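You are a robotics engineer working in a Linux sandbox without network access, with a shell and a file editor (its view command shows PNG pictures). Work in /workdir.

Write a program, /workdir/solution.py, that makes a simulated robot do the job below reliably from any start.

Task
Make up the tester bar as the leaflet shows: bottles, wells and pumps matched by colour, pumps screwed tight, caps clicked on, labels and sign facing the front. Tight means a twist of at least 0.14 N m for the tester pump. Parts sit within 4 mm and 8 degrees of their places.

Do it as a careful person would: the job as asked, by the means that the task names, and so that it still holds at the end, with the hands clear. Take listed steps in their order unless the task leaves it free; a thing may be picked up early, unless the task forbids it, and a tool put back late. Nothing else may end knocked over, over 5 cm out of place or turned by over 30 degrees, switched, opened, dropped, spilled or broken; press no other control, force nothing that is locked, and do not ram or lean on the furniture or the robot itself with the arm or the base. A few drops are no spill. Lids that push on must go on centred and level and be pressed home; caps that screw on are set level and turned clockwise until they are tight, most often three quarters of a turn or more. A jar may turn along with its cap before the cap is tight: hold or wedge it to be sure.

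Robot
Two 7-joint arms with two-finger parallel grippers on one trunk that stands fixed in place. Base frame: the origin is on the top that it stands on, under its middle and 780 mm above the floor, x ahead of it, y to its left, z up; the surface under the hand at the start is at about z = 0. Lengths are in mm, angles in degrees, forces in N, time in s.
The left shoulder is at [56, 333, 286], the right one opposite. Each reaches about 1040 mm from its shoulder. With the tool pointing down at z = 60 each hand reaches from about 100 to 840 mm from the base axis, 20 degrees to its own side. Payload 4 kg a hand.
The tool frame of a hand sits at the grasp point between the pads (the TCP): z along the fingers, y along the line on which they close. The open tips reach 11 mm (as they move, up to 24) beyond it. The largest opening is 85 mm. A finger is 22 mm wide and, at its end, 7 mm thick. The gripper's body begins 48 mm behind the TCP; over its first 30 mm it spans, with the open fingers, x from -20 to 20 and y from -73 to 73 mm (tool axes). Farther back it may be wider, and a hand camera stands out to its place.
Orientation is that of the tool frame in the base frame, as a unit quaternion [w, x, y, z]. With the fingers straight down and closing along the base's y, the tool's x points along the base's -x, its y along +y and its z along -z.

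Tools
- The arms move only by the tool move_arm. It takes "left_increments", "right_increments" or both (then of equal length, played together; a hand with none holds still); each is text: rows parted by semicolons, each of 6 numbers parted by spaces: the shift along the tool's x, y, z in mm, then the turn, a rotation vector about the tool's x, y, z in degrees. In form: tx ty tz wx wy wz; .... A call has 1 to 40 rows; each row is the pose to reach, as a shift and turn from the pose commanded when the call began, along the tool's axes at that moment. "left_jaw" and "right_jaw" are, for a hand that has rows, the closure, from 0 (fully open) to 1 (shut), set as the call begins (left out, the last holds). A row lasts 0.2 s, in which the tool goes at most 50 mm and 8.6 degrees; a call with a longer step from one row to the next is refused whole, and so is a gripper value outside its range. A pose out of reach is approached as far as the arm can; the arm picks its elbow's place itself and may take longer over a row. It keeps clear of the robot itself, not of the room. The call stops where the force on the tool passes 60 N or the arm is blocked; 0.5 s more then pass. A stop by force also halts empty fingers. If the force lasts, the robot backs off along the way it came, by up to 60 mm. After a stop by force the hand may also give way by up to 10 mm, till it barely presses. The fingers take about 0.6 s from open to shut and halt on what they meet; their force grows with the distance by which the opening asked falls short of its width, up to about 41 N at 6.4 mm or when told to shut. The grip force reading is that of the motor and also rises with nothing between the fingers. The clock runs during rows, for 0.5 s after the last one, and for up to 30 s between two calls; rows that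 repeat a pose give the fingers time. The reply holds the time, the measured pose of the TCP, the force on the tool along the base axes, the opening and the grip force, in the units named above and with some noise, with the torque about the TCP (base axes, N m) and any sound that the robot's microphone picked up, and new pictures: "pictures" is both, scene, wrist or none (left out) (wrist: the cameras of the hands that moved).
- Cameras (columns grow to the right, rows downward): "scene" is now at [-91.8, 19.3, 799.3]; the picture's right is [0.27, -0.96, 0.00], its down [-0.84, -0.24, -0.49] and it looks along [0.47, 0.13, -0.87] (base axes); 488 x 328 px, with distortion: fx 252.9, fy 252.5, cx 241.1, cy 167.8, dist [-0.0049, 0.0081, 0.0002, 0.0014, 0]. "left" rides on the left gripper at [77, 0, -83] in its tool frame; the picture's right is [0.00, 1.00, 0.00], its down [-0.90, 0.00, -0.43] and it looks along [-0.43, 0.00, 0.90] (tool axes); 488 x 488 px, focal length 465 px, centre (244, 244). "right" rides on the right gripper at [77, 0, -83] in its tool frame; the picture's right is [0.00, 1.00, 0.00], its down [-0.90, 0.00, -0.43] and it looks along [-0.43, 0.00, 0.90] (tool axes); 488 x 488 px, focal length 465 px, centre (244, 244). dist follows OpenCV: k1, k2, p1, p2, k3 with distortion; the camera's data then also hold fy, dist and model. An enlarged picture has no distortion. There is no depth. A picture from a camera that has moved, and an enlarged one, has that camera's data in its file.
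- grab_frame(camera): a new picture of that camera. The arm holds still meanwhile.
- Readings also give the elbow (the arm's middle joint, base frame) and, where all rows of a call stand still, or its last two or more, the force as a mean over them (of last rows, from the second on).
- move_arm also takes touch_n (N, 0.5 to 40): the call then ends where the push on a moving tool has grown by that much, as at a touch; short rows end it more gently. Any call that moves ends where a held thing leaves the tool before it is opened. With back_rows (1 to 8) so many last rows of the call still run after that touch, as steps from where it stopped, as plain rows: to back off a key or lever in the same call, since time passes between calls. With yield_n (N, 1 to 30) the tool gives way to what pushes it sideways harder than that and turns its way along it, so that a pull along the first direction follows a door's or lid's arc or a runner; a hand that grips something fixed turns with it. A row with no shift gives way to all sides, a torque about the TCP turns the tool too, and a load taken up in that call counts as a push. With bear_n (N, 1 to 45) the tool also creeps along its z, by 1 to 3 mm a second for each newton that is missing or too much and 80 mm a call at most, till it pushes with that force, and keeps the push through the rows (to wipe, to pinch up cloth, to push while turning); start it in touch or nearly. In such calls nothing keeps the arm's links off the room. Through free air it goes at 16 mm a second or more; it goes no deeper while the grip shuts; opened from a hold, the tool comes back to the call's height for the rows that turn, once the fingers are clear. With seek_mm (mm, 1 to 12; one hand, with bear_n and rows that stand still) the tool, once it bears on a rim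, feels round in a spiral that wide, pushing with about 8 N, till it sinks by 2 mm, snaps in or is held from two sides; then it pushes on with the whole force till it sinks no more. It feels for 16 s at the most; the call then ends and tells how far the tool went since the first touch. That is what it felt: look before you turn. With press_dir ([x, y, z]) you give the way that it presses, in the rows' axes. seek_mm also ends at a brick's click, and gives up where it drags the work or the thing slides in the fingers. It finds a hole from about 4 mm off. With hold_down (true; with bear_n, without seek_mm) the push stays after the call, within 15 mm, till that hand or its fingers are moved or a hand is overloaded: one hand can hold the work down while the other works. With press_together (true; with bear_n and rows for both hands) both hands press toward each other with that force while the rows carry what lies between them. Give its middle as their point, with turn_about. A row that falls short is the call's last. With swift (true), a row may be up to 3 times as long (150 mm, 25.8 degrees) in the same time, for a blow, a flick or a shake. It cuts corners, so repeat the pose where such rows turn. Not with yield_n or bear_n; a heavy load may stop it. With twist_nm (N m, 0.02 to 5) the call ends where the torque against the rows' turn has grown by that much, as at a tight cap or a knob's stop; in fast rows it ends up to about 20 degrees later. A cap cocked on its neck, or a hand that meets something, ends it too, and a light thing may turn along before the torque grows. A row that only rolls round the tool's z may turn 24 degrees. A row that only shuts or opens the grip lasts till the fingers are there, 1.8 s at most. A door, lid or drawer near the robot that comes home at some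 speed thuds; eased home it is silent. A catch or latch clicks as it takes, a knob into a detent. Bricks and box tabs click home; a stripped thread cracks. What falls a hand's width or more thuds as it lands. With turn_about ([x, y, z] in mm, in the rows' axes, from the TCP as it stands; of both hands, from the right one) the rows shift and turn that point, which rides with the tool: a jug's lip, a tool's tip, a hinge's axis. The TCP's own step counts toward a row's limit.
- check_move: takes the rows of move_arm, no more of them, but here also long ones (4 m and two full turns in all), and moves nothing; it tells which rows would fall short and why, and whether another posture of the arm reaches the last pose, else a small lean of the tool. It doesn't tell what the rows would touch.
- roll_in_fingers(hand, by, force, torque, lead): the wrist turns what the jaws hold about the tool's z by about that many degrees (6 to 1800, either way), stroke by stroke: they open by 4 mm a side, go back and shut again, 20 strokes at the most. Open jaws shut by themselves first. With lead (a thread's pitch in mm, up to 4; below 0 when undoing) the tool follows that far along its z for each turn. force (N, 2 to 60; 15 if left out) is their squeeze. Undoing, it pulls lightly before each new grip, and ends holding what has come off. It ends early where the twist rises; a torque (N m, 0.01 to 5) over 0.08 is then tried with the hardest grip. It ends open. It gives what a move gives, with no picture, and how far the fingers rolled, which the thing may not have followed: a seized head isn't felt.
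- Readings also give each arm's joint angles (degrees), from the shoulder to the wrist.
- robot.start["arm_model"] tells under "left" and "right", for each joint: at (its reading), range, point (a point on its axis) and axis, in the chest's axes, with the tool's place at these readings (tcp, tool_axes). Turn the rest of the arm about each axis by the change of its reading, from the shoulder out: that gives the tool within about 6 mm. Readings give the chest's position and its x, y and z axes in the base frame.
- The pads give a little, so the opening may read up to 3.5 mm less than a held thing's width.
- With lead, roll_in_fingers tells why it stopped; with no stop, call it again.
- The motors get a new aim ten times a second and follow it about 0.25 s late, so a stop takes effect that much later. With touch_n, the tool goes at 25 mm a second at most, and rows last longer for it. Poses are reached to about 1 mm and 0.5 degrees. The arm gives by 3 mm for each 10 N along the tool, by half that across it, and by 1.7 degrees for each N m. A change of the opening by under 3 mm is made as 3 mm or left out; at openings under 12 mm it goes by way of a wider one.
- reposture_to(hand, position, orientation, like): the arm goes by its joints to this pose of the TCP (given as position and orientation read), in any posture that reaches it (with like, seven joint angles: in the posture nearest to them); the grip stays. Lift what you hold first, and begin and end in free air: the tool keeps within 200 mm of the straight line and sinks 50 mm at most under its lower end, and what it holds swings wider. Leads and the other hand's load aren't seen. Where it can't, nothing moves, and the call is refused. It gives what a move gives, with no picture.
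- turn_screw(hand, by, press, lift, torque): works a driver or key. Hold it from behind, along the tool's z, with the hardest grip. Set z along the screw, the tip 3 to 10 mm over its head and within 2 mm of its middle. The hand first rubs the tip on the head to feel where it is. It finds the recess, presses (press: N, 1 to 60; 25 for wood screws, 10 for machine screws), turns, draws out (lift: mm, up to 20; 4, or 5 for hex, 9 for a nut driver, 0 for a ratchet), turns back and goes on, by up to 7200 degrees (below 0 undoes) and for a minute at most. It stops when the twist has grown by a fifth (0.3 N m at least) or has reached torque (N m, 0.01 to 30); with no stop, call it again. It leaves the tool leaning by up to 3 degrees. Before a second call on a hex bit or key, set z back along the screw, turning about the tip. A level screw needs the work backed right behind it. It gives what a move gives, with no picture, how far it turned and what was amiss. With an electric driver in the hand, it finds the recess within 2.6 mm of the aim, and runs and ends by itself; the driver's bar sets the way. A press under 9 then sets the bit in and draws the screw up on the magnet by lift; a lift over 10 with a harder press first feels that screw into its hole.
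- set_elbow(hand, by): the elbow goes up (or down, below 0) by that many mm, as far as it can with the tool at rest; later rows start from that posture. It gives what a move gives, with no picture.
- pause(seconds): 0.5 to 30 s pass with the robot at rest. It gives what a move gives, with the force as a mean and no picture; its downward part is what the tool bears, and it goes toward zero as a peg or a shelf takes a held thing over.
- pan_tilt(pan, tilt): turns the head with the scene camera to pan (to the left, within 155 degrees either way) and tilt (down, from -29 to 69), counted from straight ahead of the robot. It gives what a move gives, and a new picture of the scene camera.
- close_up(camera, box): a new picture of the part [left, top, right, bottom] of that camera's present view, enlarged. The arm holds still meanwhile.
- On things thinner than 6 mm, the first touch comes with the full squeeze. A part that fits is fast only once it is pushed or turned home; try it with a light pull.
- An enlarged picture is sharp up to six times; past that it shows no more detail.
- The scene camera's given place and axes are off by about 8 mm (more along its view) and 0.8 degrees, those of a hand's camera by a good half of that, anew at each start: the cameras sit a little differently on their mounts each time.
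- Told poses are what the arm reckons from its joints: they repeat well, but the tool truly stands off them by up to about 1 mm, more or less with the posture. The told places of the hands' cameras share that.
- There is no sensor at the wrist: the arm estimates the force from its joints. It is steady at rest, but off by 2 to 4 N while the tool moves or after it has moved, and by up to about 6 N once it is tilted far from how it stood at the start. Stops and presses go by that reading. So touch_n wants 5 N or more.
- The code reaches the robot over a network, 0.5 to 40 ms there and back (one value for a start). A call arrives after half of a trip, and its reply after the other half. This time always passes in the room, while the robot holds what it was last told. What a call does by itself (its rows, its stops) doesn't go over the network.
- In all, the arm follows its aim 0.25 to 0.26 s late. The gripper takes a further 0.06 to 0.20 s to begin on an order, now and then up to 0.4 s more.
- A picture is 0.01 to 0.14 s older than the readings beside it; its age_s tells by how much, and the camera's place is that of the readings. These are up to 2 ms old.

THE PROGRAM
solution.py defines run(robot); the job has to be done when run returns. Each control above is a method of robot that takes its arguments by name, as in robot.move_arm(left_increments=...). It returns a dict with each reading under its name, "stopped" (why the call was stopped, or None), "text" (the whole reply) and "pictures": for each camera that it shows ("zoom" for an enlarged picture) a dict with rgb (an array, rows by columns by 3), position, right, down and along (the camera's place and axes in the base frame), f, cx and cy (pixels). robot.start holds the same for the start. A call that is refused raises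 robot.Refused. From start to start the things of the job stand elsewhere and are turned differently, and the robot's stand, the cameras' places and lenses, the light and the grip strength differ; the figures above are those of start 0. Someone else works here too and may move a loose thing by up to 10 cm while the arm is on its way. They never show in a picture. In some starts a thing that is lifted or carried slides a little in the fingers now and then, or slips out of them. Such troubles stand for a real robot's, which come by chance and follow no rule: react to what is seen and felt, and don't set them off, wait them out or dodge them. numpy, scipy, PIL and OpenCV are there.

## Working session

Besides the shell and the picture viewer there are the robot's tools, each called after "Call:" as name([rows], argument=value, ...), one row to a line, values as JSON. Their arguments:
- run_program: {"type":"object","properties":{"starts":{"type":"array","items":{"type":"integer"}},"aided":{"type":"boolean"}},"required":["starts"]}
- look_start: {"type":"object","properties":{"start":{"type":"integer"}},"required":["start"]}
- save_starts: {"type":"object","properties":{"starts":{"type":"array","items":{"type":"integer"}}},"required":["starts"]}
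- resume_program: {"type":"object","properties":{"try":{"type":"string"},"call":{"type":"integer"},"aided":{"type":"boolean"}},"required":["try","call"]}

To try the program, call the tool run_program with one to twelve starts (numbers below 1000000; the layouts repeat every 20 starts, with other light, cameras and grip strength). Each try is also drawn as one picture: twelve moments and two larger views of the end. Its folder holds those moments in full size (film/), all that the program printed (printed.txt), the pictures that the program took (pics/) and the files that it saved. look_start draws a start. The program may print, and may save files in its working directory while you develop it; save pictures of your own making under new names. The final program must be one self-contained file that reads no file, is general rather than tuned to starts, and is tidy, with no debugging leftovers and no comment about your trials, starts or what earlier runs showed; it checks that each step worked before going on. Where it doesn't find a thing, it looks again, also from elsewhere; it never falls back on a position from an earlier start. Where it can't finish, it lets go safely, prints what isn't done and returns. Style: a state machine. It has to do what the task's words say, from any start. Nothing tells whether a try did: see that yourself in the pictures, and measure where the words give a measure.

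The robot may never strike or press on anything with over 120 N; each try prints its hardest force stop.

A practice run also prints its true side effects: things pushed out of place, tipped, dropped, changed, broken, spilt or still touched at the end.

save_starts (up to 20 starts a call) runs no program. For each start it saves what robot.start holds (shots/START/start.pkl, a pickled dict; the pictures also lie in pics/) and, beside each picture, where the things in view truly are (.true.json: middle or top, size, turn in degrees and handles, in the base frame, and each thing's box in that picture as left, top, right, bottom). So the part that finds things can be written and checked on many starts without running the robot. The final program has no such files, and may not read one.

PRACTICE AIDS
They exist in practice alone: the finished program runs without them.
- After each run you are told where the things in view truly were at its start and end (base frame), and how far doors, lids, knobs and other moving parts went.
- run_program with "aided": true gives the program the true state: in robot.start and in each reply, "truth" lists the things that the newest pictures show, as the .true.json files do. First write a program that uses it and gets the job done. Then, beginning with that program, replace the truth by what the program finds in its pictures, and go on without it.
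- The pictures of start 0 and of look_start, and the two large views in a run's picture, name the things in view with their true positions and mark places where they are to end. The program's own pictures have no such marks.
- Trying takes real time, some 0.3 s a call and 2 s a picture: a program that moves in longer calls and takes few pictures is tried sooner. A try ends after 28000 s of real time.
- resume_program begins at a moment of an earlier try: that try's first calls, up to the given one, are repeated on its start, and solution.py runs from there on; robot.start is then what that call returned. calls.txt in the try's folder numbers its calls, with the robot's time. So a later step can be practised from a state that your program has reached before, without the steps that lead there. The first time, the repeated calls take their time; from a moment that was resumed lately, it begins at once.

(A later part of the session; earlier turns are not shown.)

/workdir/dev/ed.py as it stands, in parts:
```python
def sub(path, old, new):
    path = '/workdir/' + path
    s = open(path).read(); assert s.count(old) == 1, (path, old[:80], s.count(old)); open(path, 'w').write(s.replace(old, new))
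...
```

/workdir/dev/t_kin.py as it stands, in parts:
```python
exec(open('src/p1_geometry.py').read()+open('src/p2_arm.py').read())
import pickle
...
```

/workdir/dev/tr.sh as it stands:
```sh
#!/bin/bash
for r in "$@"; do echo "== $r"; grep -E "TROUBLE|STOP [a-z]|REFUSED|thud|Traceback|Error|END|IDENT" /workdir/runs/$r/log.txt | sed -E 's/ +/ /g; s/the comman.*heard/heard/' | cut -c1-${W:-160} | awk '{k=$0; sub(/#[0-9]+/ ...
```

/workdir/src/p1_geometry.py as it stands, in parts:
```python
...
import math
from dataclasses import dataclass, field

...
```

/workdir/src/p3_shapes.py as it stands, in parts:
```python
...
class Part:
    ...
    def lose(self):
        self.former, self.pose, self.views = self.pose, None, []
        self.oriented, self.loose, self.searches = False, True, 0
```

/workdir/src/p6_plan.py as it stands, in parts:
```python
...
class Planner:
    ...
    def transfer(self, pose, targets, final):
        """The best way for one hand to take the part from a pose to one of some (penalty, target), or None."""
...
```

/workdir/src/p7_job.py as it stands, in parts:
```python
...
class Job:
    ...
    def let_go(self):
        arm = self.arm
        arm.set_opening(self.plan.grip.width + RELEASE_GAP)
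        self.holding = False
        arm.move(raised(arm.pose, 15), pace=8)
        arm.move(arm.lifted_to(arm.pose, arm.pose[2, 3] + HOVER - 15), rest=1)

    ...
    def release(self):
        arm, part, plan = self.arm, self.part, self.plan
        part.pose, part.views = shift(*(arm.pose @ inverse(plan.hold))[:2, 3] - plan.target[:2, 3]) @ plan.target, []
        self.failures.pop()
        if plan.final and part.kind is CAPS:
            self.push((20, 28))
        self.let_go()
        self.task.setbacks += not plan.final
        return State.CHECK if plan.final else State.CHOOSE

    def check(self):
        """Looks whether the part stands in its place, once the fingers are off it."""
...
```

```bash
cd /workdir && sed -n "134,148p" runs/033_start56/log.txt | cut -c1-190; cat src/p6_plan.py | sed -n 1,207p
```

```text
   #725 heard: snap
  #725 push z 136.9 20 F [-3.7  0.1 17. ] True
  #730 check blue cap m 0.80 d 1.3 a 140.0
cap of the orange well: done
#737 t=1170 cpu=35 PICK left blue cap at [ 280.4 -168.6   25. ] slant 0 w26.69 cost 4 lean 0/0 side -20/0 final well 2
TROUBLE #742 pick the blue cap is no longer where it was
pick: the blue cap is no longer where it was
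#742 t=1177 cpu=36 RECOVER 
  #751 bar 0.73 0.8 1.3 0.05
  #764 IDENT blue cap None  TRUE [([348.0, -200.0, 25.0], 0)]
  #774 IDENT blue cap [ 347.8 -200.5   25. ] slant 0 m 0.78 TRUE [([348.0, -200.0, 25.0], 0)]
  #784 examined blue cap [ 347.7 -200.5   25. ] slant 0 m [0.8, 0.76, 0.82, 0.73] TRUE [0.3 0.5 0. ] tilt 0
#784 t=1232 cpu=42 PICK left blue cap at [ 347.7 -200.5   25. ] slant 0 w26.00 cost 63 lean 53/40 side 0/45 SIDELONG well 2
  #795 closed open 26.0 F [-1.8  0.9  1.2] [ 0.2 -0.2 -0.2  0.  -0.2  0.3]
  #796 way 85


# ---------------------------------------------------------------- choosing grips

LEANS = (0, 8, 15, 22, 30, 37, 45, 53, 60, 75, 90, 105, 120, 135, 150, 165, 180)
HOVER = 75.0
PICK_GAP, RELEASE_GAP = 16.0, 9.0
# Ways to come down on a part, for ever less room: (the fingers' gap, how much shallower they take it, penalty)
APPROACHES = ((PICK_GAP, 0, 0), (6, 0, 20), (4, 5, 45))
STROKES = (120.0, 60.0)
MEETING_SPOTS = [(ahead, along, 170) for ahead in (0, -60) for along in (270, 310)]   # in the bar's frame


@dataclass
class Plan:
    cost: float
    arm: Arm
    grip: Grip
    hold: np.ndarray            # the tool in the part's frame
    target: np.ndarray = None   # where the part goes
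    final: bool = True          # False if it is only set down on the way
    gap: float = PICK_GAP       # how much wider than the part the fingers come down around it
    taker: object = None        # the plan for the other hand, if that takes the part over in the air
    sidelong: bool = False      # the hand comes in along its fingers, and takes the part however it is turned

    def short_of(self, tool, distance):
        """A pose on the hand's way to the part."""
        return tool @ shift(z=-distance) if self.sidelong else raised(tool, distance)


def hold_on(shape, grip, lean):
    """The tool's pose in a part's frame. Leaning, it takes a small part with less of the pads, to keep their corners up."""
    pads = shift(0, grip.along, grip.height)
    if grip.endwise:
        return pads @ downward(grip.side, 90) @ turn(z=lean) @ shift(z=-grip.back)
    corners = 0 if lean == 0 or not shape.round else 2 if abs(lean) < 10 else 5
    return pads @ downward(grip.side, lean) @ shift(z=-grip.back - corners)


class Planner:
    """Weighs poses of the hands against the arms' reach and the things around, with one part left out."""

    def __init__(self, world, active, part=None, failures=(), hollow=False):
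        self.world, self.active, self.part, self.failures = world, active, part, failures
        floor = MAT if part is None or part.pose is None else min(MAT, lowest(part.shape, part.pose))
        self.solid = Obstacles(world.blocks(part, floor, hollow))
        self.doubtful = Obstacles(world.clutter) if world.clutter else None
        self.hands = {}

    def cost_at(self, arm, tool, opening, lift=0.0, grazing=0.0):
        """What speaks against a pose that is reached from `lift` above; infinite if it can't be."""
        leeway = arm.leeway(tool)
        if leeway >= 0 and lift:
            leeway = min(leeway, arm.leeway(raised(tool, lift)))
        if leeway < 0:
            return math.inf
        if opening not in self.hands:
            balls = hand_balls(opening)
            self.hands[opening] = balls[balls[:, 2] > -15], balls[balls[:, 2] <= -15]
        tips, rest = self.hands[opening]
        tip_gap, gap = (self.solid.clearance(tool, balls) + grazing for balls in (tips, rest))
        if tip_gap < 1.0 or gap < 2.0 or lift and self.solid.clearance(raised(tool, HOVER / 2), rest) < 2.0:
            return math.inf
        cost = 5 * math.exp(-tip_gap / 3) + 22 * math.exp(-gap / 7) + 6 * math.exp(-leeway / 3)
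        if self.doubtful:
            cost += 25 * math.exp(-max(self.doubtful.clearance(tool, rest), -8) / 8)
        for failed_arm, pose in self.failures:
            distance, angle = difference(pose, tool)
            cost += 30 * (failed_arm is arm and distance < 25 and angle < 25)
        return cost

    def switch_cost(self, arm):
        return 0.0 if arm is self.active else 8.0

    def best_pose(self, options, opening):
        """The best of (penalty, arm, pose) for an empty hand: (arm, pose)."""
        costs = [penalty + self.switch_cost(arm) + self.cost_at(arm, pose, opening) for penalty, arm, pose in options]
        if min(costs) == math.inf:
            raise Trouble('no hand gets there')
        return options[int(np.argmin(costs))][1:]

    def placing(self, plan, targets, lift):
        """The best of the part's (penalty, target) for a plan's hold: (cost, target)."""
        best = (math.inf, None)
        for penalty, target in targets:
            tool = target @ plan.hold
            cost = penalty + 0.2 * (180 - slant(tool))
            if slant(tool) > 120 and cost < best[0]:
                cost += self.cost_at(plan.arm, tool, plan.grip.width + RELEASE_GAP, lift)
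                best = (cost, target) if cost < best[0] else best
        return best

    def picking(self, pose, arm, grips, lean):
        """The best plan for taking the part at a pose with one of some grips, or None."""
        lift = TUBE_LENGTH + 30 if self.part.kind is PUMPS and slant(pose) < 45 else HOVER
        approaches = APPROACHES if pose is self.part.pose and self.part.former is not None else APPROACHES[:2]
        plans = []
        for grip in grips:
            hold = hold_on(self.part.shape, grip, lean)
            tool = pose @ hold
            if slant(tool) > 120 and abs(tool[2, 1]) < 0.45 and (abs(lean) == 90 or not grip.endwise):
                cost = grip.penalty + 0.2 * (180 - slant(tool)) + 40 * abs(tool[2, 1]) + self.switch_cost(arm)
                for gap, shallower, penalty in approaches:
                    risk = self.cost_at(arm, tool @ shift(z=-shallower), grip.width + gap, lift, 0.8 * shallower)
                    if risk < math.inf:
                        plans.append(Plan(cost + penalty + risk, arm, grip, hold @ shift(z=-shallower), final=False, gap=gap))
                        break
        return min(plans, key=lambda plan: plan.cost, default=None)

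    def transfer(self, pose, targets, final):
        """The best way for one hand to take the part from a pose to one of some (penalty, target), or None."""
        kind, best = self.part.kind, None
        lift = max(HOVER, kind.entry + 35) if final else HOVER
        grips = [grip for grip in kind.grips if grip.exact or not final]
        groups = [list(group) for _, group in itertools.groupby(grips, lambda grip: grip.height if kind.shape.round else grip)]
        for size in LEANS:
            if final and (size > kind.most_lean or best and 0.4 * size > best.cost):
                break
            for lean, arm, group in itertools.product({size, -size}, self.world.arms, groups):
                plan, least = self.picking(pose, arm, group, lean), best.cost if best else math.inf
                if plan and plan.cost < least:
                    cost, plan.target = self.placing(plan, targets, lift)
                    plan.cost, plan.final = plan.cost + cost, final
                    best = plan if plan.cost < least else best
        return best

    def handing_over(self):
        """The best way for one hand to pass the sign to the other, which stands it on the mat; or None."""
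        places, best = [(0.0, place) for place in self.resting_places()], None
        for (arm, other), grip, lean in itertools.product(itertools.permutations(self.world.arms), GIVING_GRIPS, (90, -90, 135, -135)):
            plan = self.picking(self.part.pose, arm, [grip], lean)
            if plan is None or best and plan.cost > best.cost:
                continue
            for spot, roll in itertools.product(MEETING_SPOTS, range(0, 360, 90)):
                tool = shift(*apply(self.world.bar, spot)) @ downward(90 * arm.sign, 45) @ turn(z=roll)
                target = tool @ inverse(plan.hold)
                for taking, slope in itertools.product(TAKING_GRIPS, (0, 45, -45)):
                    taker = Plan(0.0, other, taking, hold_on(SIGN, taking, slope), final=False)
                    second = target @ taker.hold
                    if second[1, 2] * arm.sign > 0.6 and Obstacles(hand_blocks(tool)).clearance(second, hand_balls(30)) > 3:
                        cost, taker.target = self.placing(taker, places, HOVER) if slant(second) > 120 else (math.inf, None)
                        cost += plan.cost + taking.penalty + self.cost_at(arm, tool, grip.width) + self.cost_at(other, second, 4 + PICK_GAP)
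                        if cost < (best.cost if best else math.inf):
                            best = Plan(cost, arm, grip, plan.hold, target, False, plan.gap, taker)
        return best

    def places_on_mat(self, rests):
        """Poses for setting the part down in one of some ways on the free mat beyond the bar's inner end."""
        shape, bar = self.part.shape, self.world.bar
        spots = [apply(bar, [ahead, along, MAT - WELL_FLOOR]) for along in (280, 260, 300, 240, 320) for ahead in (15, 0, 35)]
        point = np.array([[0, 0, 30.0, 0]])
        things = Obstacles(self.world.blocks(self.part, -100) + self.world.clutter)
        spot = max(spots, key=lambda place: min(things.clearance(shift(*place), point), 95))
        poses = [shift(*spot) @ turn(z=heading(bar[:2, 0]) + yaw) @ rest for rest in rests
                 for yaw in ([0] if shape.round and slant(rest) == 0 else (0, 180, 90, 270, 45, 225))]
        return [pose for pose in poses if things.clearance(pose, shape.balls) > 8]

    def resting_places(self):
        rests = self.part.shape.rests
        return self.places_on_mat(rests[1:] if self.part.kind is PUMPS else rests[:1] if self.part.kind is SIGNS else rests)

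    def places_like(self, pose):
        """Places on the mat that keep a tilt of the part; it settles by itself once it is let go."""
        shape = self.part.shape
        return self.places_on_mat([shift(*-apply(pose, shape.middle)[:2], -lowest(shape, pose)) @ pose])

    def freeing(self):
        """A way to get the part out of a tight spot into the open, or None."""
        places = [(0.0, place) for place in self.places_like(self.part.pose)
                  if np.linalg.norm(apply(place, self.part.shape.middle) - self.part.middle) > 40]
        return self.transfer(self.part.pose, places, False)

    def reaching_in(self):
        """A way to draw the part out from under the rack and into the open, or None."""
        part, plans = self.part, []
        corners = apply(part.pose, part.shape.solids[0][0])
        for arm, side, lean, (back, rise), gap in itertools.product(
                self.world.arms, range(0, 360, 10), (25, 35, 45, 53, 60, 66, 72), ((9, 6), (14, 4), (19, 3), (19, 0)), (12, 6, 3)):
            tool = raised(shift(*part.middle), rise) @ downward(side, -lean) @ shift(z=-back)
            along = abs(part.pose[:3, 2] @ tool[:3, 1])
            grip = Grip(side, 0, round(np.ptp(corners @ tool[:3, 1])), 100 * along * math.sqrt(1 - along ** 2), exact=False)
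            plan = Plan(grip.penalty + back - 3 * gap + 40, arm, grip, inverse(part.pose) @ tool, final=False, gap=gap, sidelong=True)
            if self.cost_at(arm, tool, grip.width + gap) < math.inf:
                plan.cost += max(self.cost_at(arm, plan.short_of(tool, distance), grip.width + gap) for distance in np.linspace(0, HOVER, 6))
                plans.append(plan)
        for plan in sorted(plans, key=lambda plan: plan.cost):
            cost, plan.target = self.placing(plan, [(0.0, place) for place in self.places_like(downward(0, -40) @ inverse(plan.hold))], HOVER)
            if plan.cost + cost < math.inf:
                return plan
        return None

    def spun(self, pose):
        """The poses that are as good as a given one."""
        return [pose @ turn(z=yaw) for yaw in ALL_ROUND] if self.part.shape.round else [pose]

    def route(self, goal, stops):
        """The first transfer that brings the part to its goal with so many stops on the mat, or None."""
        loose = [entry for part in self.world.known(self.part) if part.loose for entry in part.shape.blocks_at(part.pose)]
        if loose and not stops and Obstacles(loose).clearance(goal, self.part.shape.balls) < -4:
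            return None
        targets, final, places = [(0.0, pose) for pose in self.spun(goal)], True, self.resting_places() if stops else []
        for _ in range(stops):
            onward = [(self.transfer(place, targets, final), place) for place in places]
            targets = [(plan.cost + 10, pose) for plan, place in onward if plan for pose in self.spun(place)]
            final, places = False, [place for plan, place in onward if plan is None]
        return self.transfer(self.part.pose, targets, final) if targets else None
```

```bash
cd /workdir && cat > /tmp/e4.py <<'E'
import sys; sys.path.insert(0, 'dev')
from ed import *
sub('src/p1_geometry.py', "from dataclasses import dataclass, field", "from dataclasses import dataclass, field, replace")
sub('src/p6_plan.py', "    sidelong: bool = False      # the hand comes in along its fingers, and takes the part however it is turned\n",
 "    sidelong: bool = False      # the hand comes in along its fingers, and takes the part however it is turned\n"
 "    askew: bool = False         # the part is set down tilted, and has to be looked at once it has settled\n")
sub('src/p6_plan.py', "        return self.transfer(self.part.pose, places, False)\n", "        plan = self.transfer(self.part.pose, places, False)\n        return plan and replace(plan, askew=True)\n")
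sub('src/p6_plan.py', "            if plan.cost + cost < math.inf:\n                return plan\n", "            if plan.cost + cost < math.inf:\n                return replace(plan, askew=True)\n")
sub('src/p7_job.py', "        self.let_go()\n        self.task.setbacks += not plan.final\n", "        self.let_go()\n        if plan.askew:\n            part.lose()\n        self.task.setbacks += not plan.final\n")
E
python /tmp/e4.py; ./build.sh dev; cp -r src /tmp/src_034
```

```text
2316 solution.py
```

Call:
run_program(starts=[41,42,43,44,45,46,47,49], aided=true)

```text
start 41: the program ran to its end; ended at 1569 s after 976 calls; force stops 0; side effects: none; picture: runs/034_start41/film.png
truly, at the start (base frame, mm): tester bottle middle [335.0, 615.0, 66.0], turned -82.0 degrees; tester bottle middle [429.0, 618.0, 66.0], turned 64.0 degrees; tester bottle middle [340.0, 525.0, 66.0], turned -70.0 degrees; tester bottle middle [415.0, 522.0, 66.0], turned -96.0 degrees; tester pump middle [440.0, -171.0, 79.0], turned -90.0 degrees; dust cap middle [217.0, -168.0, 25.0], turned 180.0 degrees; tester pump middle [370.0, -171.0, 79.0], turned -90.0 degrees; dust cap middle [221.0, -249.0, 21.0], turned 97.0 degrees; tester pump middle [440.0, -241.0, 79.0], turned -90.0 degrees; dust cap middle [281.0, -168.0, 25.0], turned 180.0 degrees; tester pump middle [370.0, -241.0, 79.0], turned -90.0 degrees; dust cap middle [281.0, -240.0, 25.0], turned 180.0 degrees; leaflet middle [422.0, 250.0, 133.0], turned -88.0 degrees; flip lid middle [655.0, -9.0, 265.0], turned to -0.0 degrees (shut 0.0, open 165.0); conditioner bottle middle [577.0, 335.0, 161.0], turned -90.0 degrees; conditioner bottle middle [592.0, 250.0, 161.0], turned -84.0 degrees
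truly, at the end (base frame, mm): tester bottle middle [260.0, 386.0, 82.0], turned -92.0 degrees; tester bottle middle [260.0, 308.0, 82.0], turned -93.0 degrees; tester bottle middle [260.0, 231.0, 82.0], turned -92.0 degrees; tester bottle middle [260.0, 153.0, 82.0], turned -93.0 degrees; tester sign middle [205.0, 270.0, 45.0], turned -90.0 degrees; tester pump middle [260.0, 386.0, 107.0], turned 106.0 degrees; dust cap middle [260.0, 386.0, 160.0], turned 22.0 degrees; tester pump middle [260.0, 308.0, 107.0], turned -33.0 degrees; dust cap middle [260.0, 153.0, 160.0], turned -113.0 degrees; tester pump middle [260.0, 231.0, 107.0], turned -137.0 degrees; dust cap middle [260.0, 308.0, 160.0], turned -154.0 degrees; tester pump middle [260.0, 153.0, 107.0], turned 148.0 degrees; dust cap middle [260.0, 231.0, 160.0], turned 140.0 degrees; hair towel middle [72.0, 878.0, 29.0], its own corners [[171.0, 935.0, 3.0], [51.0, 852.0, 5.0], [-33.0, 941.0, 3.0], [194.0, 868.0, 9.0]], 19% lying open; lab beaker middle [395.0, 725.0, 48.0], turned 180.0 degrees
truly, parts that move: flip lid turns from 0 (shut) to 165 (open) degrees: -0 at the start, -0 to -0 on the way, -0 at the end; flip lid turns from 0 (shut) to 165 (open) degrees: -0 at the start, -0 to -0 on the way, -0 at the end; flip lid turns from 0 (shut) to 165 (open) degrees: -0 at the start, -0 to -0 on the way, -0 at the end; flip lid turns from 0 (shut) to 165 (open) degrees: -0 at the start, -0 to -0 on the way, -0 at the end; print key slides from 0 (shut) to 4 (open) mm: -0 at the start, -0 to -0 on the way, -0 at the end; kitchen scale tare button slides from 0 (shut) to 2 (open) mm: -0 at the start, -0 to -0 on the way, -0 at the end; price checker switch slides from 0 (shut) to 14 (open) mm: 0 at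 the start, 0 to 0 on the way, 0 at the end; roll cover turns from 0 (shut) to 110 (open) degrees: -0 at the start, -0 to -0 on the way, -0 at the end

start 42: the program ran to its end; ended at 1868 s after 1158 calls; force stops 0; side effects: none; picture: runs/034_start42/film.png
truly, at the start (base frame, mm): tester bottle middle [335.0, 565.0, 66.0], turned -82.0 degrees; tester bottle middle [413.0, 560.0, 66.0], turned -104.0 degrees; tester bottle middle [340.0, 475.0, 66.0], turned -70.0 degrees; tester bottle middle [415.0, 472.0, 66.0], turned -96.0 degrees; tester sign middle [245.0, 525.0, 29.0], turned -90.0 degrees; tester pump middle [440.0, -221.0, 79.0], turned -90.0 degrees; dust cap middle [220.0, -231.0, 21.0], turned 121.0 degrees; tester pump middle [370.0, -221.0, 79.0], turned -90.0 degrees; dust cap middle [234.0, -297.0, 21.0], turned -61.0 degrees; tester pump middle [440.0, -291.0, 79.0], turned -90.0 degrees; dust cap middle [281.0, -218.0, 25.0], turned 180.0 degrees; tester pump middle [370.0, -291.0, 79.0], turned -90.0 degrees; dust cap middle [281.0, -290.0, 25.0], turned 180.0 degrees; flip lid middle [655.0, -59.0, 265.0], turned to -0.0 degrees (shut 0.0, open 165.0); flip lid middle [655.0, 15.0, 265.0], turned to -0.0 degrees (shut 0.0, open 165.0); shampoo bottle middle [655.0, -157.0, 160.0], turned -92.0 degrees
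truly, at the end (base frame, mm): tester bottle middle [260.0, 337.0, 82.0], turned -92.0 degrees; tester bottle middle [260.0, 259.0, 82.0], turned -93.0 degrees; tester bottle middle [260.0, 181.0, 82.0], turned -93.0 degrees; tester bottle middle [260.0, 103.0, 82.0], turned -92.0 degrees; tester sign middle [205.0, 220.0, 45.0], turned -90.0 degrees; tester pump middle [260.0, 337.0, 107.0], turned -152.0 degrees; dust cap middle [260.0, 181.0, 160.0], turned -70.0 degrees; tester pump middle [260.0, 259.0, 107.0], turned -94.0 degrees; dust cap middle [260.0, 103.0, 160.0], turned -141.0 degrees; tester pump middle [260.0, 181.0, 107.0], turned 66.0 degrees; dust cap middle [260.0, 337.0, 160.0], turned 80.0 degrees; tester pump middle [260.0, 103.0, 107.0], turned -114.0 degrees; dust cap middle [260.0, 259.0, 160.0], turned 97.0 degrees; hair towel middle [72.0, 828.0, 29.0], its own corners [[171.0, 885.0, 3.0], [51.0, 802.0, 5.0], [-33.0, 891.0, 3.0], [194.0, 818.0, 9.0]], 19% lying open; lab beaker middle [395.0, 675.0, 48.0], turned 180.0 degrees; block of goods-in forms middle [265.0, -510.0, 5.0], turned -90.0 degrees
truly, parts that move: flip lid turns from 0 (shut) to 165 (open) degrees: -0 at the start, -0 to -0 on the way, -0 at the end; flip lid turns from 0 (shut) to 165 (open) degrees: -0 at the start, -0 to -0 on the way, -0 at the end; flip lid turns from 0 (shut) to 165 (open) degrees: -0 at the start, -0 to -0 on the way, -0 at the end; price checker switch slides from 0 (shut) to 14 (open) mm: 0 at the start, 0 to 0 on the way, 0 at the end; ticket printer switch slides from 0 (shut) to 14 (open) mm: 0 at the start, 0 to 0 on the way, 0 at the end; print key slides from 0 (shut) to 4 (open) mm: -0 at the start, -0 to -0 on the way, -0 at the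 end; kitchen scale tare button slides from 0 (shut) to 2 (open) mm: -0 at the start, -0 to -0 on the way, -0 at the end

start 43: the program ran to its end; ended at 1636 s after 1065 calls; force stops 0; side effects: none; picture: runs/034_start43/film.png
truly, at the start (base frame, mm): tester bottle middle [335.0, 615.0, 66.0], turned -82.0 degrees; tester bottle middle [413.0, 610.0, 66.0], turned -104.0 degrees; tester bottle middle [340.0, 525.0, 66.0], turned -70.0 degrees; tester bottle middle [403.0, 537.0, 66.0], turned 176.0 degrees; tester sign middle [245.0, 575.0, 29.0], turned -90.0 degrees; tester pump middle [440.0, -171.0, 79.0], turned -90.0 degrees; dust cap middle [209.0, -158.0, 21.0], turned 36.0 degrees; tester pump middle [370.0, -171.0, 79.0], turned -90.0 degrees; dust cap middle [217.0, -240.0, 25.0], turned 180.0 degrees; tester pump middle [440.0, -241.0, 79.0], turned -90.0 degrees; dust cap middle [281.0, -151.0, 21.0], turned 61.0 degrees; tester pump middle [370.0, -241.0, 79.0], turned -90.0 degrees; dust cap middle [281.0, -240.0, 25.0], turned 180.0 degrees; conditioner bottle middle [584.0, 417.0, 161.0], turned -90.0 degrees; conditioner bottle middle [588.0, 501.0, 161.0], turned -102.0 degrees; conditioner bottle middle [577.0, 335.0, 161.0], turned -90.0 degrees
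truly, at the end (base frame, mm): tester bottle middle [260.0, 387.0, 82.0], turned -91.0 degrees; tester bottle middle [260.0, 308.0, 82.0], turned -93.0 degrees; tester bottle middle [260.0, 230.0, 82.0], turned -92.0 degrees; tester bottle middle [260.0, 153.0, 82.0], turned -93.0 degrees; tester sign middle [205.0, 270.0, 45.0], turned -90.0 degrees; tester pump middle [260.0, 387.0, 107.0], turned 147.0 degrees; dust cap middle [260.0, 230.0, 160.0], turned -82.0 degrees; tester pump middle [260.0, 308.0, 107.0], turned -134.0 degrees; dust cap middle [260.0, 387.0, 160.0], turned -140.0 degrees; tester pump middle [260.0, 230.0, 107.0], turned -153.0 degrees; dust cap middle [260.0, 153.0, 160.0], turned -111.0 degrees; tester pump middle [260.0, 153.0, 107.0], turned 145.0 degrees; dust cap middle [260.0, 308.0, 160.0], turned -20.0 degrees; hair towel middle [72.0, 878.0, 29.0], its own corners [[171.0, 935.0, 3.0], [51.0, 852.0, 5.0], [-33.0, 941.0, 3.0], [194.0, 868.0, 9.0]], 19% lying open; lab beaker middle [395.0, 725.0, 48.0], turned 180.0 degrees
truly, parts that move: flip lid turns from 0 (shut) to 165 (open) degrees: -0 at the start, -0 to -0 on the way, -0 at the end; flip lid turns from 0 (shut) to 165 (open) degrees: -0 at the start, -0 to -0 on the way, -0 at the end; flip lid turns from 0 (shut) to 165 (open) degrees: -0 at the start, -0 to -0 on the way, -0 at the end; roll cover turns from 0 (shut) to 110 (open) degrees: -0 at the start, -0 to -0 on the way, -0 at the end; kitchen scale tare button slides from 0 (shut) to 2 (open) mm: -0 at the start, -0 to -0 on the way, -0 at the end; price checker switch slides from 0 (shut) to 14 (open) mm: 0 at the start, 0 to 0 on the way, 0 at the end

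start 44: the program ran to its end; ended at 1898 s after 1232 calls; force stops 0; side effects: none; picture: runs/034_start44/film.png
truly, at the start (base frame, mm): tester bottle middle [335.0, 615.0, 66.0], turned -82.0 degrees; tester bottle middle [421.0, 603.0, 66.0], turned -177.0 degrees; tester bottle middle [348.0, 541.0, 66.0], turned -29.0 degrees; tester bottle middle [415.0, 522.0, 66.0], turned -96.0 degrees; tester sign middle [245.0, 575.0, 29.0], turned -90.0 degrees; tester pump middle [440.0, -171.0, 79.0], turned -90.0 degrees; dust cap middle [217.0, -168.0, 25.0], turned 180.0 degrees; tester pump middle [370.0, -171.0, 79.0], turned -90.0 degrees; dust cap middle [200.0, -248.0, 21.0], turned -78.0 degrees; tester pump middle [440.0, -241.0, 79.0], turned -90.0 degrees; dust cap middle [280.0, -181.0, 21.0], turned 101.0 degrees; tester pump middle [370.0, -241.0, 79.0], turned -90.0 degrees; dust cap middle [281.0, -240.0, 25.0], turned 180.0 degrees; conditioner bottle middle [590.0, 503.0, 161.0], turned -94.0 degrees; conditioner bottle middle [592.0, 423.0, 161.0], turned -93.0 degrees; conditioner bottle middle [577.0, 581.0, 161.0], turned -90.0 degrees
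truly, at the end (base frame, mm): tester bottle middle [260.0, 386.0, 82.0], turned -93.0 degrees; tester bottle middle [260.0, 309.0, 82.0], turned -92.0 degrees; tester bottle middle [260.0, 231.0, 82.0], turned -90.0 degrees; tester bottle middle [260.0, 153.0, 82.0], turned -92.0 degrees; tester sign middle [205.0, 270.0, 45.0], turned -90.0 degrees; tester pump middle [260.0, 386.0, 107.0], turned 125.0 degrees; dust cap middle [260.0, 386.0, 160.0], turned -26.0 degrees; tester pump middle [260.0, 309.0, 107.0], turned 90.0 degrees; dust cap middle [260.0, 231.0, 160.0], turned -161.0 degrees; tester pump middle [260.0, 231.0, 107.0], turned -131.0 degrees; dust cap middle [260.0, 153.0, 160.0], turned -132.0 degrees; tester pump middle [260.0, 153.0, 107.0], turned 145.0 degrees; dust cap middle [260.0, 309.0, 160.0], turned 15.0 degrees; hair towel middle [72.0, 878.0, 29.0], its own corners [[171.0, 935.0, 3.0], [51.0, 852.0, 5.0], [-33.0, 941.0, 3.0], [194.0, 868.0, 9.0]], 19% lying open; lab beaker middle [395.0, 725.0, 48.0], turned 180.0 degrees
truly, parts that move: flip lid turns from 0 (shut) to 165 (open) degrees: -0 at the start, -0 to -0 on the way, -0 at the end; flip lid turns from 0 (shut) to 165 (open) degrees: -0 at the start, -0 to -0 on the way, -0 at the end; flip lid turns from 0 (shut) to 165 (open) degrees: -0 at the start, -0 to -0 on the way, -0 at the end; flip lid turns from 0 (shut) to 165 (open) degrees: -0 at the start, -0 to -0 on the way, -0 at the end; price checker switch slides from 0 (shut) to 14 (open) mm: 0 at the start, 0 to 0 on the way, 0 at the end; ticket printer switch slides from 0 (shut) to 14 (open) mm: 0 at the start, 0 to 0 on the way, 0 at the end; print key slides from 0 (shut) to 4 (open) mm: -0 at the start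, -0 to -0 on the way, -0 at the end; kitchen scale tare button slides from 0 (shut) to 2 (open) mm: -0 at the start, -0 to -0 on the way, -0 at the end

start 45: the program ran to its end; ended at 1566 s after 976 calls; force stops 0; side effects: none; picture: runs/034_start45/film.png
truly, at the start (base frame, mm): tester bottle middle [353.0, 633.0, 66.0], turned -117.0 degrees; tester bottle middle [421.0, 620.0, 66.0], turned 74.0 degrees; tester bottle middle [340.0, 525.0, 66.0], turned -70.0 degrees; tester bottle middle [421.0, 542.0, 66.0], turned 139.0 degrees; tester sign middle [245.0, 575.0, 29.0], turned -90.0 degrees; tester pump middle [440.0, -171.0, 79.0], turned -90.0 degrees; dust cap middle [206.0, -168.0, 21.0], turned 16.0 degrees; tester pump middle [370.0, -171.0, 79.0], turned -90.0 degrees; dust cap middle [217.0, -240.0, 25.0], turned 180.0 degrees; tester pump middle [440.0, -241.0, 79.0], turned -90.0 degrees; dust cap middle [281.0, -168.0, 25.0], turned 180.0 degrees; tester pump middle [370.0, -241.0, 79.0], turned -90.0 degrees; dust cap middle [281.0, -240.0, 25.0], turned 180.0 degrees; conditioner bottle middle [577.0, 507.0, 161.0], turned -90.0 degrees; conditioner bottle middle [592.0, 424.0, 161.0], turned -84.0 degrees; conditioner bottle middle [578.0, 587.0, 161.0], turned -92.0 degrees
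truly, at the end (base frame, mm): tester bottle middle [260.0, 387.0, 82.0], turned -93.0 degrees; tester bottle middle [260.0, 309.0, 82.0], turned -91.0 degrees; tester bottle middle [260.0, 231.0, 82.0], turned -93.0 degrees; tester bottle middle [260.0, 152.0, 82.0], turned -92.0 degrees; tester sign middle [205.0, 271.0, 45.0], turned -90.0 degrees; tester pump middle [260.0, 387.0, 107.0], turned 144.0 degrees; dust cap middle [260.0, 152.0, 160.0], turned 32.0 degrees; tester pump middle [260.0, 309.0, 107.0], turned -69.0 degrees; dust cap middle [260.0, 387.0, 160.0], turned -41.0 degrees; tester pump middle [260.0, 231.0, 107.0], turned -137.0 degrees; dust cap middle [260.0, 309.0, 160.0], turned -159.0 degrees; tester pump middle [260.0, 152.0, 107.0], turned 148.0 degrees; dust cap middle [260.0, 231.0, 160.0], turned 137.0 degrees; hair towel middle [72.0, 878.0, 29.0], its own corners [[171.0, 935.0, 3.0], [51.0, 852.0, 5.0], [-33.0, 941.0, 3.0], [194.0, 868.0, 9.0]], 19% lying open; lab beaker middle [395.0, 725.0, 48.0], turned 180.0 degrees
truly, parts that move: flip lid turns from 0 (shut) to 165 (open) degrees: -0 at the start, -0 to -0 on the way, -0 at the end; flip lid turns from 0 (shut) to 165 (open) degrees: -0 at the start, -0 to -0 on the way, -0 at the end; flip lid turns from 0 (shut) to 165 (open) degrees: -0 at the start, -0 to -0 on the way, -0 at the end; flip lid turns from 0 (shut) to 165 (open) degrees: -0 at the start, -0 to -0 on the way, -0 at the end; price checker switch slides from 0 (shut) to 14 (open) mm: 0 at the start, 0 to 0 on the way, 0 at the end; ticket printer switch slides from 0 (shut) to 14 (open) mm: 0 at the start, 0 to 0 on the way, 0 at the end; print key slides from 0 (shut) to 4 (open) mm: -0 at the start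, -0 to -0 on the way, -0 at the end; kitchen scale tare button slides from 0 (shut) to 2 (open) mm: -0 at the start, -0 to -0 on the way, -0 at the end

start 46: the program ran to its end; ended at 1941 s after 1249 calls; force stops 0; side effects: pump yellow on the floor; picture: runs/034_start46/film.png
truly, at the start (base frame, mm): tester bottle middle [335.0, 615.0, 66.0], turned -82.0 degrees; tester bottle middle [413.0, 610.0, 66.0], turned -104.0 degrees; tester bottle middle [331.0, 531.0, 66.0], turned 112.0 degrees; tester bottle middle [415.0, 522.0, 66.0], turned -96.0 degrees; tester sign middle [245.0, 575.0, 29.0], turned -90.0 degrees; tester pump middle [440.0, -171.0, 79.0], turned -90.0 degrees; dust cap middle [217.0, -168.0, 25.0], turned 180.0 degrees; tester pump middle [370.0, -171.0, 79.0], turned -90.0 degrees; dust cap middle [217.0, -240.0, 25.0], turned 180.0 degrees; tester pump middle [440.0, -241.0, 79.0], turned -90.0 degrees; dust cap middle [269.0, -172.0, 21.0], turned -78.0 degrees; tester pump middle [370.0, -241.0, 79.0], turned -90.0 degrees; dust cap middle [281.0, -240.0, 25.0], turned 180.0 degrees; conditioner bottle middle [577.0, 409.0, 161.0], turned -90.0 degrees; conditioner bottle middle [585.0, 491.0, 161.0], turned -89.0 degrees; conditioner bottle middle [575.0, 582.0, 161.0], turned -90.0 degrees
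truly, at the end (base frame, mm): tester bottle middle [261.0, 387.0, 82.0], turned -94.0 degrees; tester bottle middle [261.0, 309.0, 82.0], turned -92.0 degrees; tester bottle middle [261.0, 231.0, 82.0], turned -88.0 degrees; tester bottle middle [260.0, 154.0, 82.0], turned -92.0 degrees; tester sign middle [206.0, 271.0, 45.0], turned -90.0 degrees; tester pump middle [261.0, 387.0, 107.0], turned 103.0 degrees; dust cap middle [261.0, 387.0, 160.0], turned -40.0 degrees; tester pump middle [261.0, 309.0, 107.0], turned 7.0 degrees; dust cap middle [261.0, 309.0, 160.0], turned -122.0 degrees; tester pump middle [-180.0, 433.0, -765.0], turned -42.0 degrees; dust cap middle [267.0, -173.0, 21.0], turned -168.0 degrees; tester pump middle [260.0, 154.0, 107.0], turned 147.0 degrees; dust cap middle [260.0, 154.0, 160.0], turned -101.0 degrees; hair towel middle [72.0, 878.0, 29.0], its own corners [[171.0, 935.0, 3.0], [51.0, 852.0, 5.0], [-33.0, 941.0, 3.0], [194.0, 868.0, 9.0]], 19% lying open; lab beaker middle [395.0, 725.0, 48.0], turned 180.0 degrees
truly, parts that move: flip lid turns from 0 (shut) to 165 (open) degrees: -0 at the start, -0 to -0 on the way, -0 at the end; flip lid turns from 0 (shut) to 165 (open) degrees: -0 at the start, -0 to -0 on the way, -0 at the end; flip lid turns from 0 (shut) to 165 (open) degrees: -0 at the start, -0 to -0 on the way, -0 at the end; flip lid turns from 0 (shut) to 165 (open) degrees: -0 at the start, -0 to -0 on the way, -0 at the end; print key slides from 0 (shut) to 4 (open) mm: -0 at the start, -0 to -0 on the way, -0 at the end; kitchen scale tare button slides from 0 (shut) to 2 (open) mm: -0 at the start, -0 to -0 on the way, -0 at the end; price checker switch slides from 0 (shut) to 14 (open) mm: 0 at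 the start, 0 to 0 on the way, 0 at the end; ticket printer switch slides from 0 (shut) to 14 (open) mm: 0 at the start, 0 to 0 on the way, 0 at the end

start 47: the program ran to its end; ended at 2044 s after 1247 calls; force stops 0; side effects: none; picture: runs/034_start47/film.png
truly, at the start (base frame, mm): tester bottle middle [347.0, 596.0, 66.0], turned 29.0 degrees; tester bottle middle [413.0, 610.0, 66.0], turned -104.0 degrees; tester bottle middle [340.0, 525.0, 66.0], turned -70.0 degrees; tester bottle middle [415.0, 522.0, 66.0], turned -96.0 degrees; tester sign middle [245.0, 575.0, 29.0], turned -90.0 degrees; tester pump middle [440.0, -171.0, 79.0], turned -90.0 degrees; dust cap middle [233.0, -161.0, 21.0], turned 178.0 degrees; tester pump middle [370.0, -171.0, 79.0], turned -90.0 degrees; dust cap middle [225.0, -230.0, 21.0], turned -99.0 degrees; tester pump middle [440.0, -241.0, 79.0], turned -90.0 degrees; dust cap middle [281.0, -168.0, 25.0], turned 180.0 degrees; tester pump middle [370.0, -241.0, 79.0], turned -90.0 degrees; dust cap middle [281.0, -240.0, 25.0], turned 180.0 degrees; conditioner bottle middle [577.0, 409.0, 161.0], turned -90.0 degrees; conditioner bottle middle [593.0, 492.0, 161.0], turned -90.0 degrees; conditioner bottle middle [575.0, 333.0, 161.0], turned -92.0 degrees
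truly, at the end (base frame, mm): tester bottle middle [261.0, 387.0, 82.0], turned -91.0 degrees; tester bottle middle [261.0, 309.0, 82.0], turned -91.0 degrees; tester bottle middle [260.0, 230.0, 82.0], turned -93.0 degrees; tester bottle middle [260.0, 153.0, 82.0], turned -94.0 degrees; tester sign middle [206.0, 270.0, 45.0], turned -90.0 degrees; tester pump middle [261.0, 387.0, 107.0], turned 148.0 degrees; dust cap middle [260.0, 153.0, 160.0], turned -135.0 degrees; tester pump middle [261.0, 309.0, 107.0], turned -72.0 degrees; dust cap middle [260.0, 230.0, 160.0], turned -108.0 degrees; tester pump middle [260.0, 230.0, 107.0], turned -157.0 degrees; dust cap middle [261.0, 387.0, 160.0], turned -154.0 degrees; tester pump middle [260.0, 153.0, 107.0], turned 146.0 degrees; dust cap middle [261.0, 309.0, 160.0], turned -128.0 degrees; hair towel middle [72.0, 878.0, 29.0], its own corners [[171.0, 935.0, 3.0], [51.0, 852.0, 5.0], [-33.0, 941.0, 3.0], [194.0, 868.0, 9.0]], 19% lying open; lab beaker middle [395.0, 725.0, 48.0], turned 180.0 degrees
truly, parts that move: flip lid turns from 0 (shut) to 165 (open) degrees: -0 at the start, -0 to -0 on the way, -0 at the end; flip lid turns from 0 (shut) to 165 (open) degrees: -0 at the start, -0 to -0 on the way, -0 at the end; flip lid turns from 0 (shut) to 165 (open) degrees: -0 at the start, -0 to -0 on the way, -0 at the end; flip lid turns from 0 (shut) to 165 (open) degrees: -0 at the start, -0 to -0 on the way, -0 at the end; price checker switch slides from 0 (shut) to 14 (open) mm: 0 at the start, 0 to 0 on the way, 0 at the end; ticket printer switch slides from 0 (shut) to 14 (open) mm: 0 at the start, 0 to 0 on the way, 0 at the end; print key slides from 0 (shut) to 4 (open) mm: -0 at the start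, -0 to -0 on the way, -0 at the end; kitchen scale tare button slides from 0 (shut) to 2 (open) mm: -0 at the start, -0 to -0 on the way, -0 at the end

start 49: the program ran to its end; ended at 1608 s after 1031 calls; force stops 0; side effects: none; picture: runs/034_start49/film.png
truly, at the start (base frame, mm): tester bottle middle [323.0, 547.0, 66.0], turned -23.0 degrees; tester bottle middle [413.0, 560.0, 66.0], turned -104.0 degrees; tester bottle middle [340.0, 475.0, 66.0], turned -70.0 degrees; tester bottle middle [415.0, 472.0, 66.0], turned -96.0 degrees; tester sign middle [245.0, 525.0, 29.0], turned -90.0 degrees; tester pump middle [440.0, -221.0, 79.0], turned -90.0 degrees; dust cap middle [217.0, -218.0, 25.0], turned 180.0 degrees; tester pump middle [370.0, -221.0, 79.0], turned -90.0 degrees; dust cap middle [217.0, -290.0, 25.0], turned 180.0 degrees; tester pump middle [440.0, -291.0, 79.0], turned -90.0 degrees; dust cap middle [281.0, -218.0, 25.0], turned 180.0 degrees; tester pump middle [370.0, -291.0, 79.0], turned -90.0 degrees; dust cap middle [281.0, -290.0, 25.0], turned 180.0 degrees; flip lid middle [655.0, -59.0, 265.0], turned to -0.0 degrees (shut 0.0, open 165.0); conditioner bottle middle [577.0, 187.0, 161.0], turned -90.0 degrees; conditioner bottle middle [589.0, 265.0, 161.0], turned -93.0 degrees
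truly, at the end (base frame, mm): tester bottle middle [260.0, 336.0, 82.0], turned -93.0 degrees; tester bottle middle [260.0, 258.0, 82.0], turned -93.0 degrees; tester bottle middle [260.0, 180.0, 82.0], turned -92.0 degrees; tester bottle middle [260.0, 102.0, 82.0], turned -93.0 degrees; tester sign middle [205.0, 221.0, 45.0], turned -90.0 degrees; tester pump middle [260.0, 336.0, 107.0], turned 147.0 degrees; dust cap middle [260.0, 336.0, 160.0], turned -120.0 degrees; tester pump middle [260.0, 258.0, 107.0], turned -134.0 degrees; dust cap middle [260.0, 258.0, 160.0], turned -138.0 degrees; tester pump middle [260.0, 180.0, 107.0], turned -114.0 degrees; dust cap middle [260.0, 180.0, 160.0], turned -154.0 degrees; tester pump middle [260.0, 102.0, 107.0], turned -116.0 degrees; dust cap middle [260.0, 102.0, 160.0], turned 90.0 degrees; hair towel middle [72.0, 828.0, 29.0], its own corners [[171.0, 885.0, 3.0], [51.0, 802.0, 5.0], [-33.0, 891.0, 3.0], [194.0, 818.0, 9.0]], 19% lying open; lab beaker middle [395.0, 675.0, 48.0], turned 180.0 degrees; block of goods-in forms middle [265.0, -510.0, 5.0], turned -90.0 degrees
truly, parts that move: flip lid turns from 0 (shut) to 165 (open) degrees: -0 at the start, -0 to -0 on the way, -0 at the end; flip lid turns from 0 (shut) to 165 (open) degrees: -0 at the start, -0 to -0 on the way, -0 at the end; flip lid turns from 0 (shut) to 165 (open) degrees: -0 at the start, -0 to -0 on the way, -0 at the end; flip lid turns from 0 (shut) to 165 (open) degrees: -0 at the start, -0 to -0 on the way, -0 at the end; price checker switch slides from 0 (shut) to 14 (open) mm: 0 at the start, 0 to 0 on the way, 0 at the end; ticket printer switch slides from 0 (shut) to 14 (open) mm: 0 at the start, 0 to 0 on the way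, 0 at the end; print key slides from 0 (shut) to 4 (open) mm: -0 at the start, -0 to -0 on the way, -0 at the end; kitchen scale tare button slides from 0 (shut) to 2 (open) mm: -0 at the start, -0 to -0 on the way, -0 at the end
```

```bash
cd /workdir; dev/tr.sh 034_start41 034_start42 034_start43 034_start44 034_start45 034_start46 034_start47 034_start49 2>&1 | cut -c1-170 | awk '!/IDENT.*None TRUE \[\]/' | head -70
```

```text
== 034_start41
END calls 976 pics 103 t=1569 []
== 034_start42
 #468 move_arm STOP stopped in row 4 (left hand): the held thing left the tool; the comman L [439.5, -220.8, 223.1] R [170.2, -710.0, 379.8]
TROUBLE #468 carry the left arm fell short of its aim (stopped in row 4 (left hand): the held thing left the tool; the commanded pose is now the measured one)
 #492 IDENT brown pump [ 438.7 -221. 77.7] slant 1 m 0.68 TRUE [([439.0, -222.0, 79.0], 0)]
TROUBLE #849 pick the hand met something on its way to the blue cap
END calls 1158 pics 120 t=1868 []
== 034_start43
END calls 1065 pics 107 t=1636 []
== 034_start44
TROUBLE #836 pick the blue cap is no longer where it was
 #858 IDENT blue cap None TRUE [([346.0, -240.0, 25.0], 0)]
 #868 IDENT blue cap [ 344.2 -240. 26.5] slant 1 m 0.78 TRUE [([346.0, -240.0, 25.0], 0)]
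 #920 IDENT blue cap [219.7 -15. 25. ] slant 0 m 0.80 TRUE [([222.0, -14.0, 25.0], 0)]
END calls 1232 pics 121 t=1898 []
== 034_start45
TROUBLE #779 pick the blue cap is no longer where it was
 #796 IDENT blue cap [ 254.5 -190.5 21.2] slant 90 m 0.86 TRUE [([255.0, -191.0, 21.0], 90)]
END calls 976 pics 109 t=1566 []
== 034_start46
 #567 move_arm STOP stopped in row 24 (left hand): the held thing left the tool; the comma L [219.7, 72.3, 167.0] R [170.4, -710.1, 379.4]
TROUBLE #567 carry the left arm fell short of its aim (stopped in row 24 (left hand): the held thing left the tool; the commanded pose is now the measured one)
 #569 heard: thud
 #587 IDENT yellow pump None TRUE [([-180.0, 433.0, -765.0], 90)]
TROUBLE #714 choose no pump can be got for its place
 #730 IDENT yellow pump None TRUE [([-180.0, 433.0, -765.0], 90)]
TROUBLE #857 choose no pump can be got for its place
 #873 IDENT yellow pump None TRUE [([-180.0, 433.0, -765.0], 90)]
TROUBLE #1000 choose no pump can be got for its place
END calls 1249 pics 172 t=1941 ['pump of the yellow well', 'cap of the yellow well']
== 034_start47
 #210 move_arm STOP stopped in row 10 (left hand): the held thing left the tool; the comma L [283.9, 502.7, 169.9] R [170.8, -709.9, 379.7]
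TROUBLE #210 carry the left arm fell short of its aim (stopped in row 10 (left hand): the held thing left the tool; the commanded pose is now the measured one)
 #228 IDENT brown bottle [284.7 600.8 25.5] slant 93 m 0.67 TRUE [([284.0, 599.0, 25.0], 90)]
TROUBLE #255 pick the fingers did not close well on the brown bottle
TROUBLE #276 pick the hand met something on its way to the brown bottle
TROUBLE #331 pick the fingers did not close well on the brown bottle
TROUBLE #357 pick the hand met something on its way to the brown bottle
 #379 IDENT brown bottle [357.6 557.4 27.1] slant 93 m 0.75 TRUE [([357.0, 557.0, 24.0], 90)]
TROUBLE #399 pick the brown bottle is no longer where it was
 #416 IDENT brown bottle [358.2 558.2 23.9] slant 90 m 0.73 TRUE [([357.0, 557.0, 24.0], 90)]
END calls 1247 pics 143 t=2044 []
== 034_start49
 #859 move_arm STOP stopped in row 16 (left hand): the held thing left the tool; the comma L [278.7, -32.8, 80.2] R [170.3, -710.2, 380.2]
TROUBLE #859 carry the left arm fell short of its aim (stopped in row 16 (left hand): the held thing left the tool; the commanded pose is now the measured one)
 #877 IDENT blue cap [278.5 -88.8 25. ] slant 0 m 0.83 TRUE [([280.0, -88.0, 25.0], 0)]
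END calls 1031 pics 110 t=1608 []
```

```bash
cd /workdir && grep -n "yellow pump" runs/034_start46/log.txt | head -8 | cut -c1-200; n=$(grep -n "PICK.*yellow pump" runs/034_start46/log.txt | head -1 | cut -d: -f1); sed -n "$n,$((n+26))p" runs/034_start46/log.txt | cut -c1-220
```

```text
5:  brown bottle [335.9 614.5  66. ] | orange bottle [413.8 609.3  66. ] | yellow bottle [331.4 530.6  66. ] | green bottle [415.6 521.1  66. ] | brown pump [ 438.9 -171.2  121. ] | orange pump [ 369.
99:#552 t=897 cpu=32 PICK left yellow pump at [ 439.7 -241.   121. ] slant 0 w30.11 cost 5 lean 8/8 side 160/-60 final well 2
108:  #587 IDENT yellow pump None  TRUE [([-180.0, 433.0, -765.0], 90)]
109:  #596 IDENT yellow pump None  TRUE [([-180.0, 433.0, -765.0], 90)]
110:  #606 IDENT yellow pump None  TRUE [([-180.0, 433.0, -765.0], 90)]
111:  #619 IDENT yellow pump None  TRUE [([-180.0, 433.0, -765.0], 90)]
112:  #628 IDENT yellow pump None  TRUE [([-180.0, 433.0, -765.0], 90)]
113:  #638 IDENT yellow pump None  TRUE [([-180.0, 433.0, -765.0], 90)]
#552 t=897 cpu=32 PICK left yellow pump at [ 439.7 -241.   121. ] slant 0 w30.11 cost 5 lean 8/8 side 160/-60 final well 2
  #564 closed open 29.6 F [0.3 2.4 1. ] [ 0.  -0.7 -0.3 -0.1 -0.  -0. ]
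  #565 way 280
   #567 move_arm STOP stopped in row 24 (left hand): the held thing left the tool; the comma  L [219.7, 72.3, 167.0] R [170.4, -710.1, 379.4]
TROUBLE #567 carry the left arm fell short of its aim (stopped in row 24 (left hand): the held thing left the tool; the commanded pose is now the measured one)
carry: the left arm fell short of its aim (stopped in row 24 (left hand): the held thing left the tool; the commanded pose is now the measured one)
#567 t=925 cpu=32 RECOVER 
   #569 heard: thud
  #577 bar 0.78 0.79 0.2 0.04
  #587 IDENT yellow pump None  TRUE [([-180.0, 433.0, -765.0], 90)]
  #596 IDENT yellow pump None  TRUE [([-180.0, 433.0, -765.0], 90)]
  #606 IDENT yellow pump None  TRUE [([-180.0, 433.0, -765.0], 90)]
  #619 IDENT yellow pump None  TRUE [([-180.0, 433.0, -765.0], 90)]
  #628 IDENT yellow pump None  TRUE [([-180.0, 433.0, -765.0], 90)]
  #638 IDENT yellow pump None  TRUE [([-180.0, 433.0, -765.0], 90)]
  #647 IDENT yellow pump None  TRUE [([-180.0, 433.0, -765.0], 90)]
  #658 IDENT yellow pump None  TRUE [([-180.0, 433.0, -765.0], 90)]
  #671 IDENT yellow pump None  TRUE [([-180.0, 433.0, -765.0], 90)]
  #680 IDENT yellow pump None  TRUE [([-180.0, 433.0, -765.0], 90)]
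  #693 IDENT yellow pump None  TRUE [([-180.0, 433.0, -765.0], 90)]
  #703 IDENT yellow pump None  TRUE [([-180.0, 433.0, -765.0], 90)]
  #714 IDENT yellow pump None  TRUE [([-180.0, 433.0, -765.0], 90)]
TROUBLE #714 choose no pump can be got for its place
choose: no pump can be got for its place
#714 t=1127 cpu=52 RECOVER 
  #721 bar 0.8 0.8 0.1 0.03
  #730 IDENT yellow pump None  TRUE [([-180.0, 433.0, -765.0], 90)]
```

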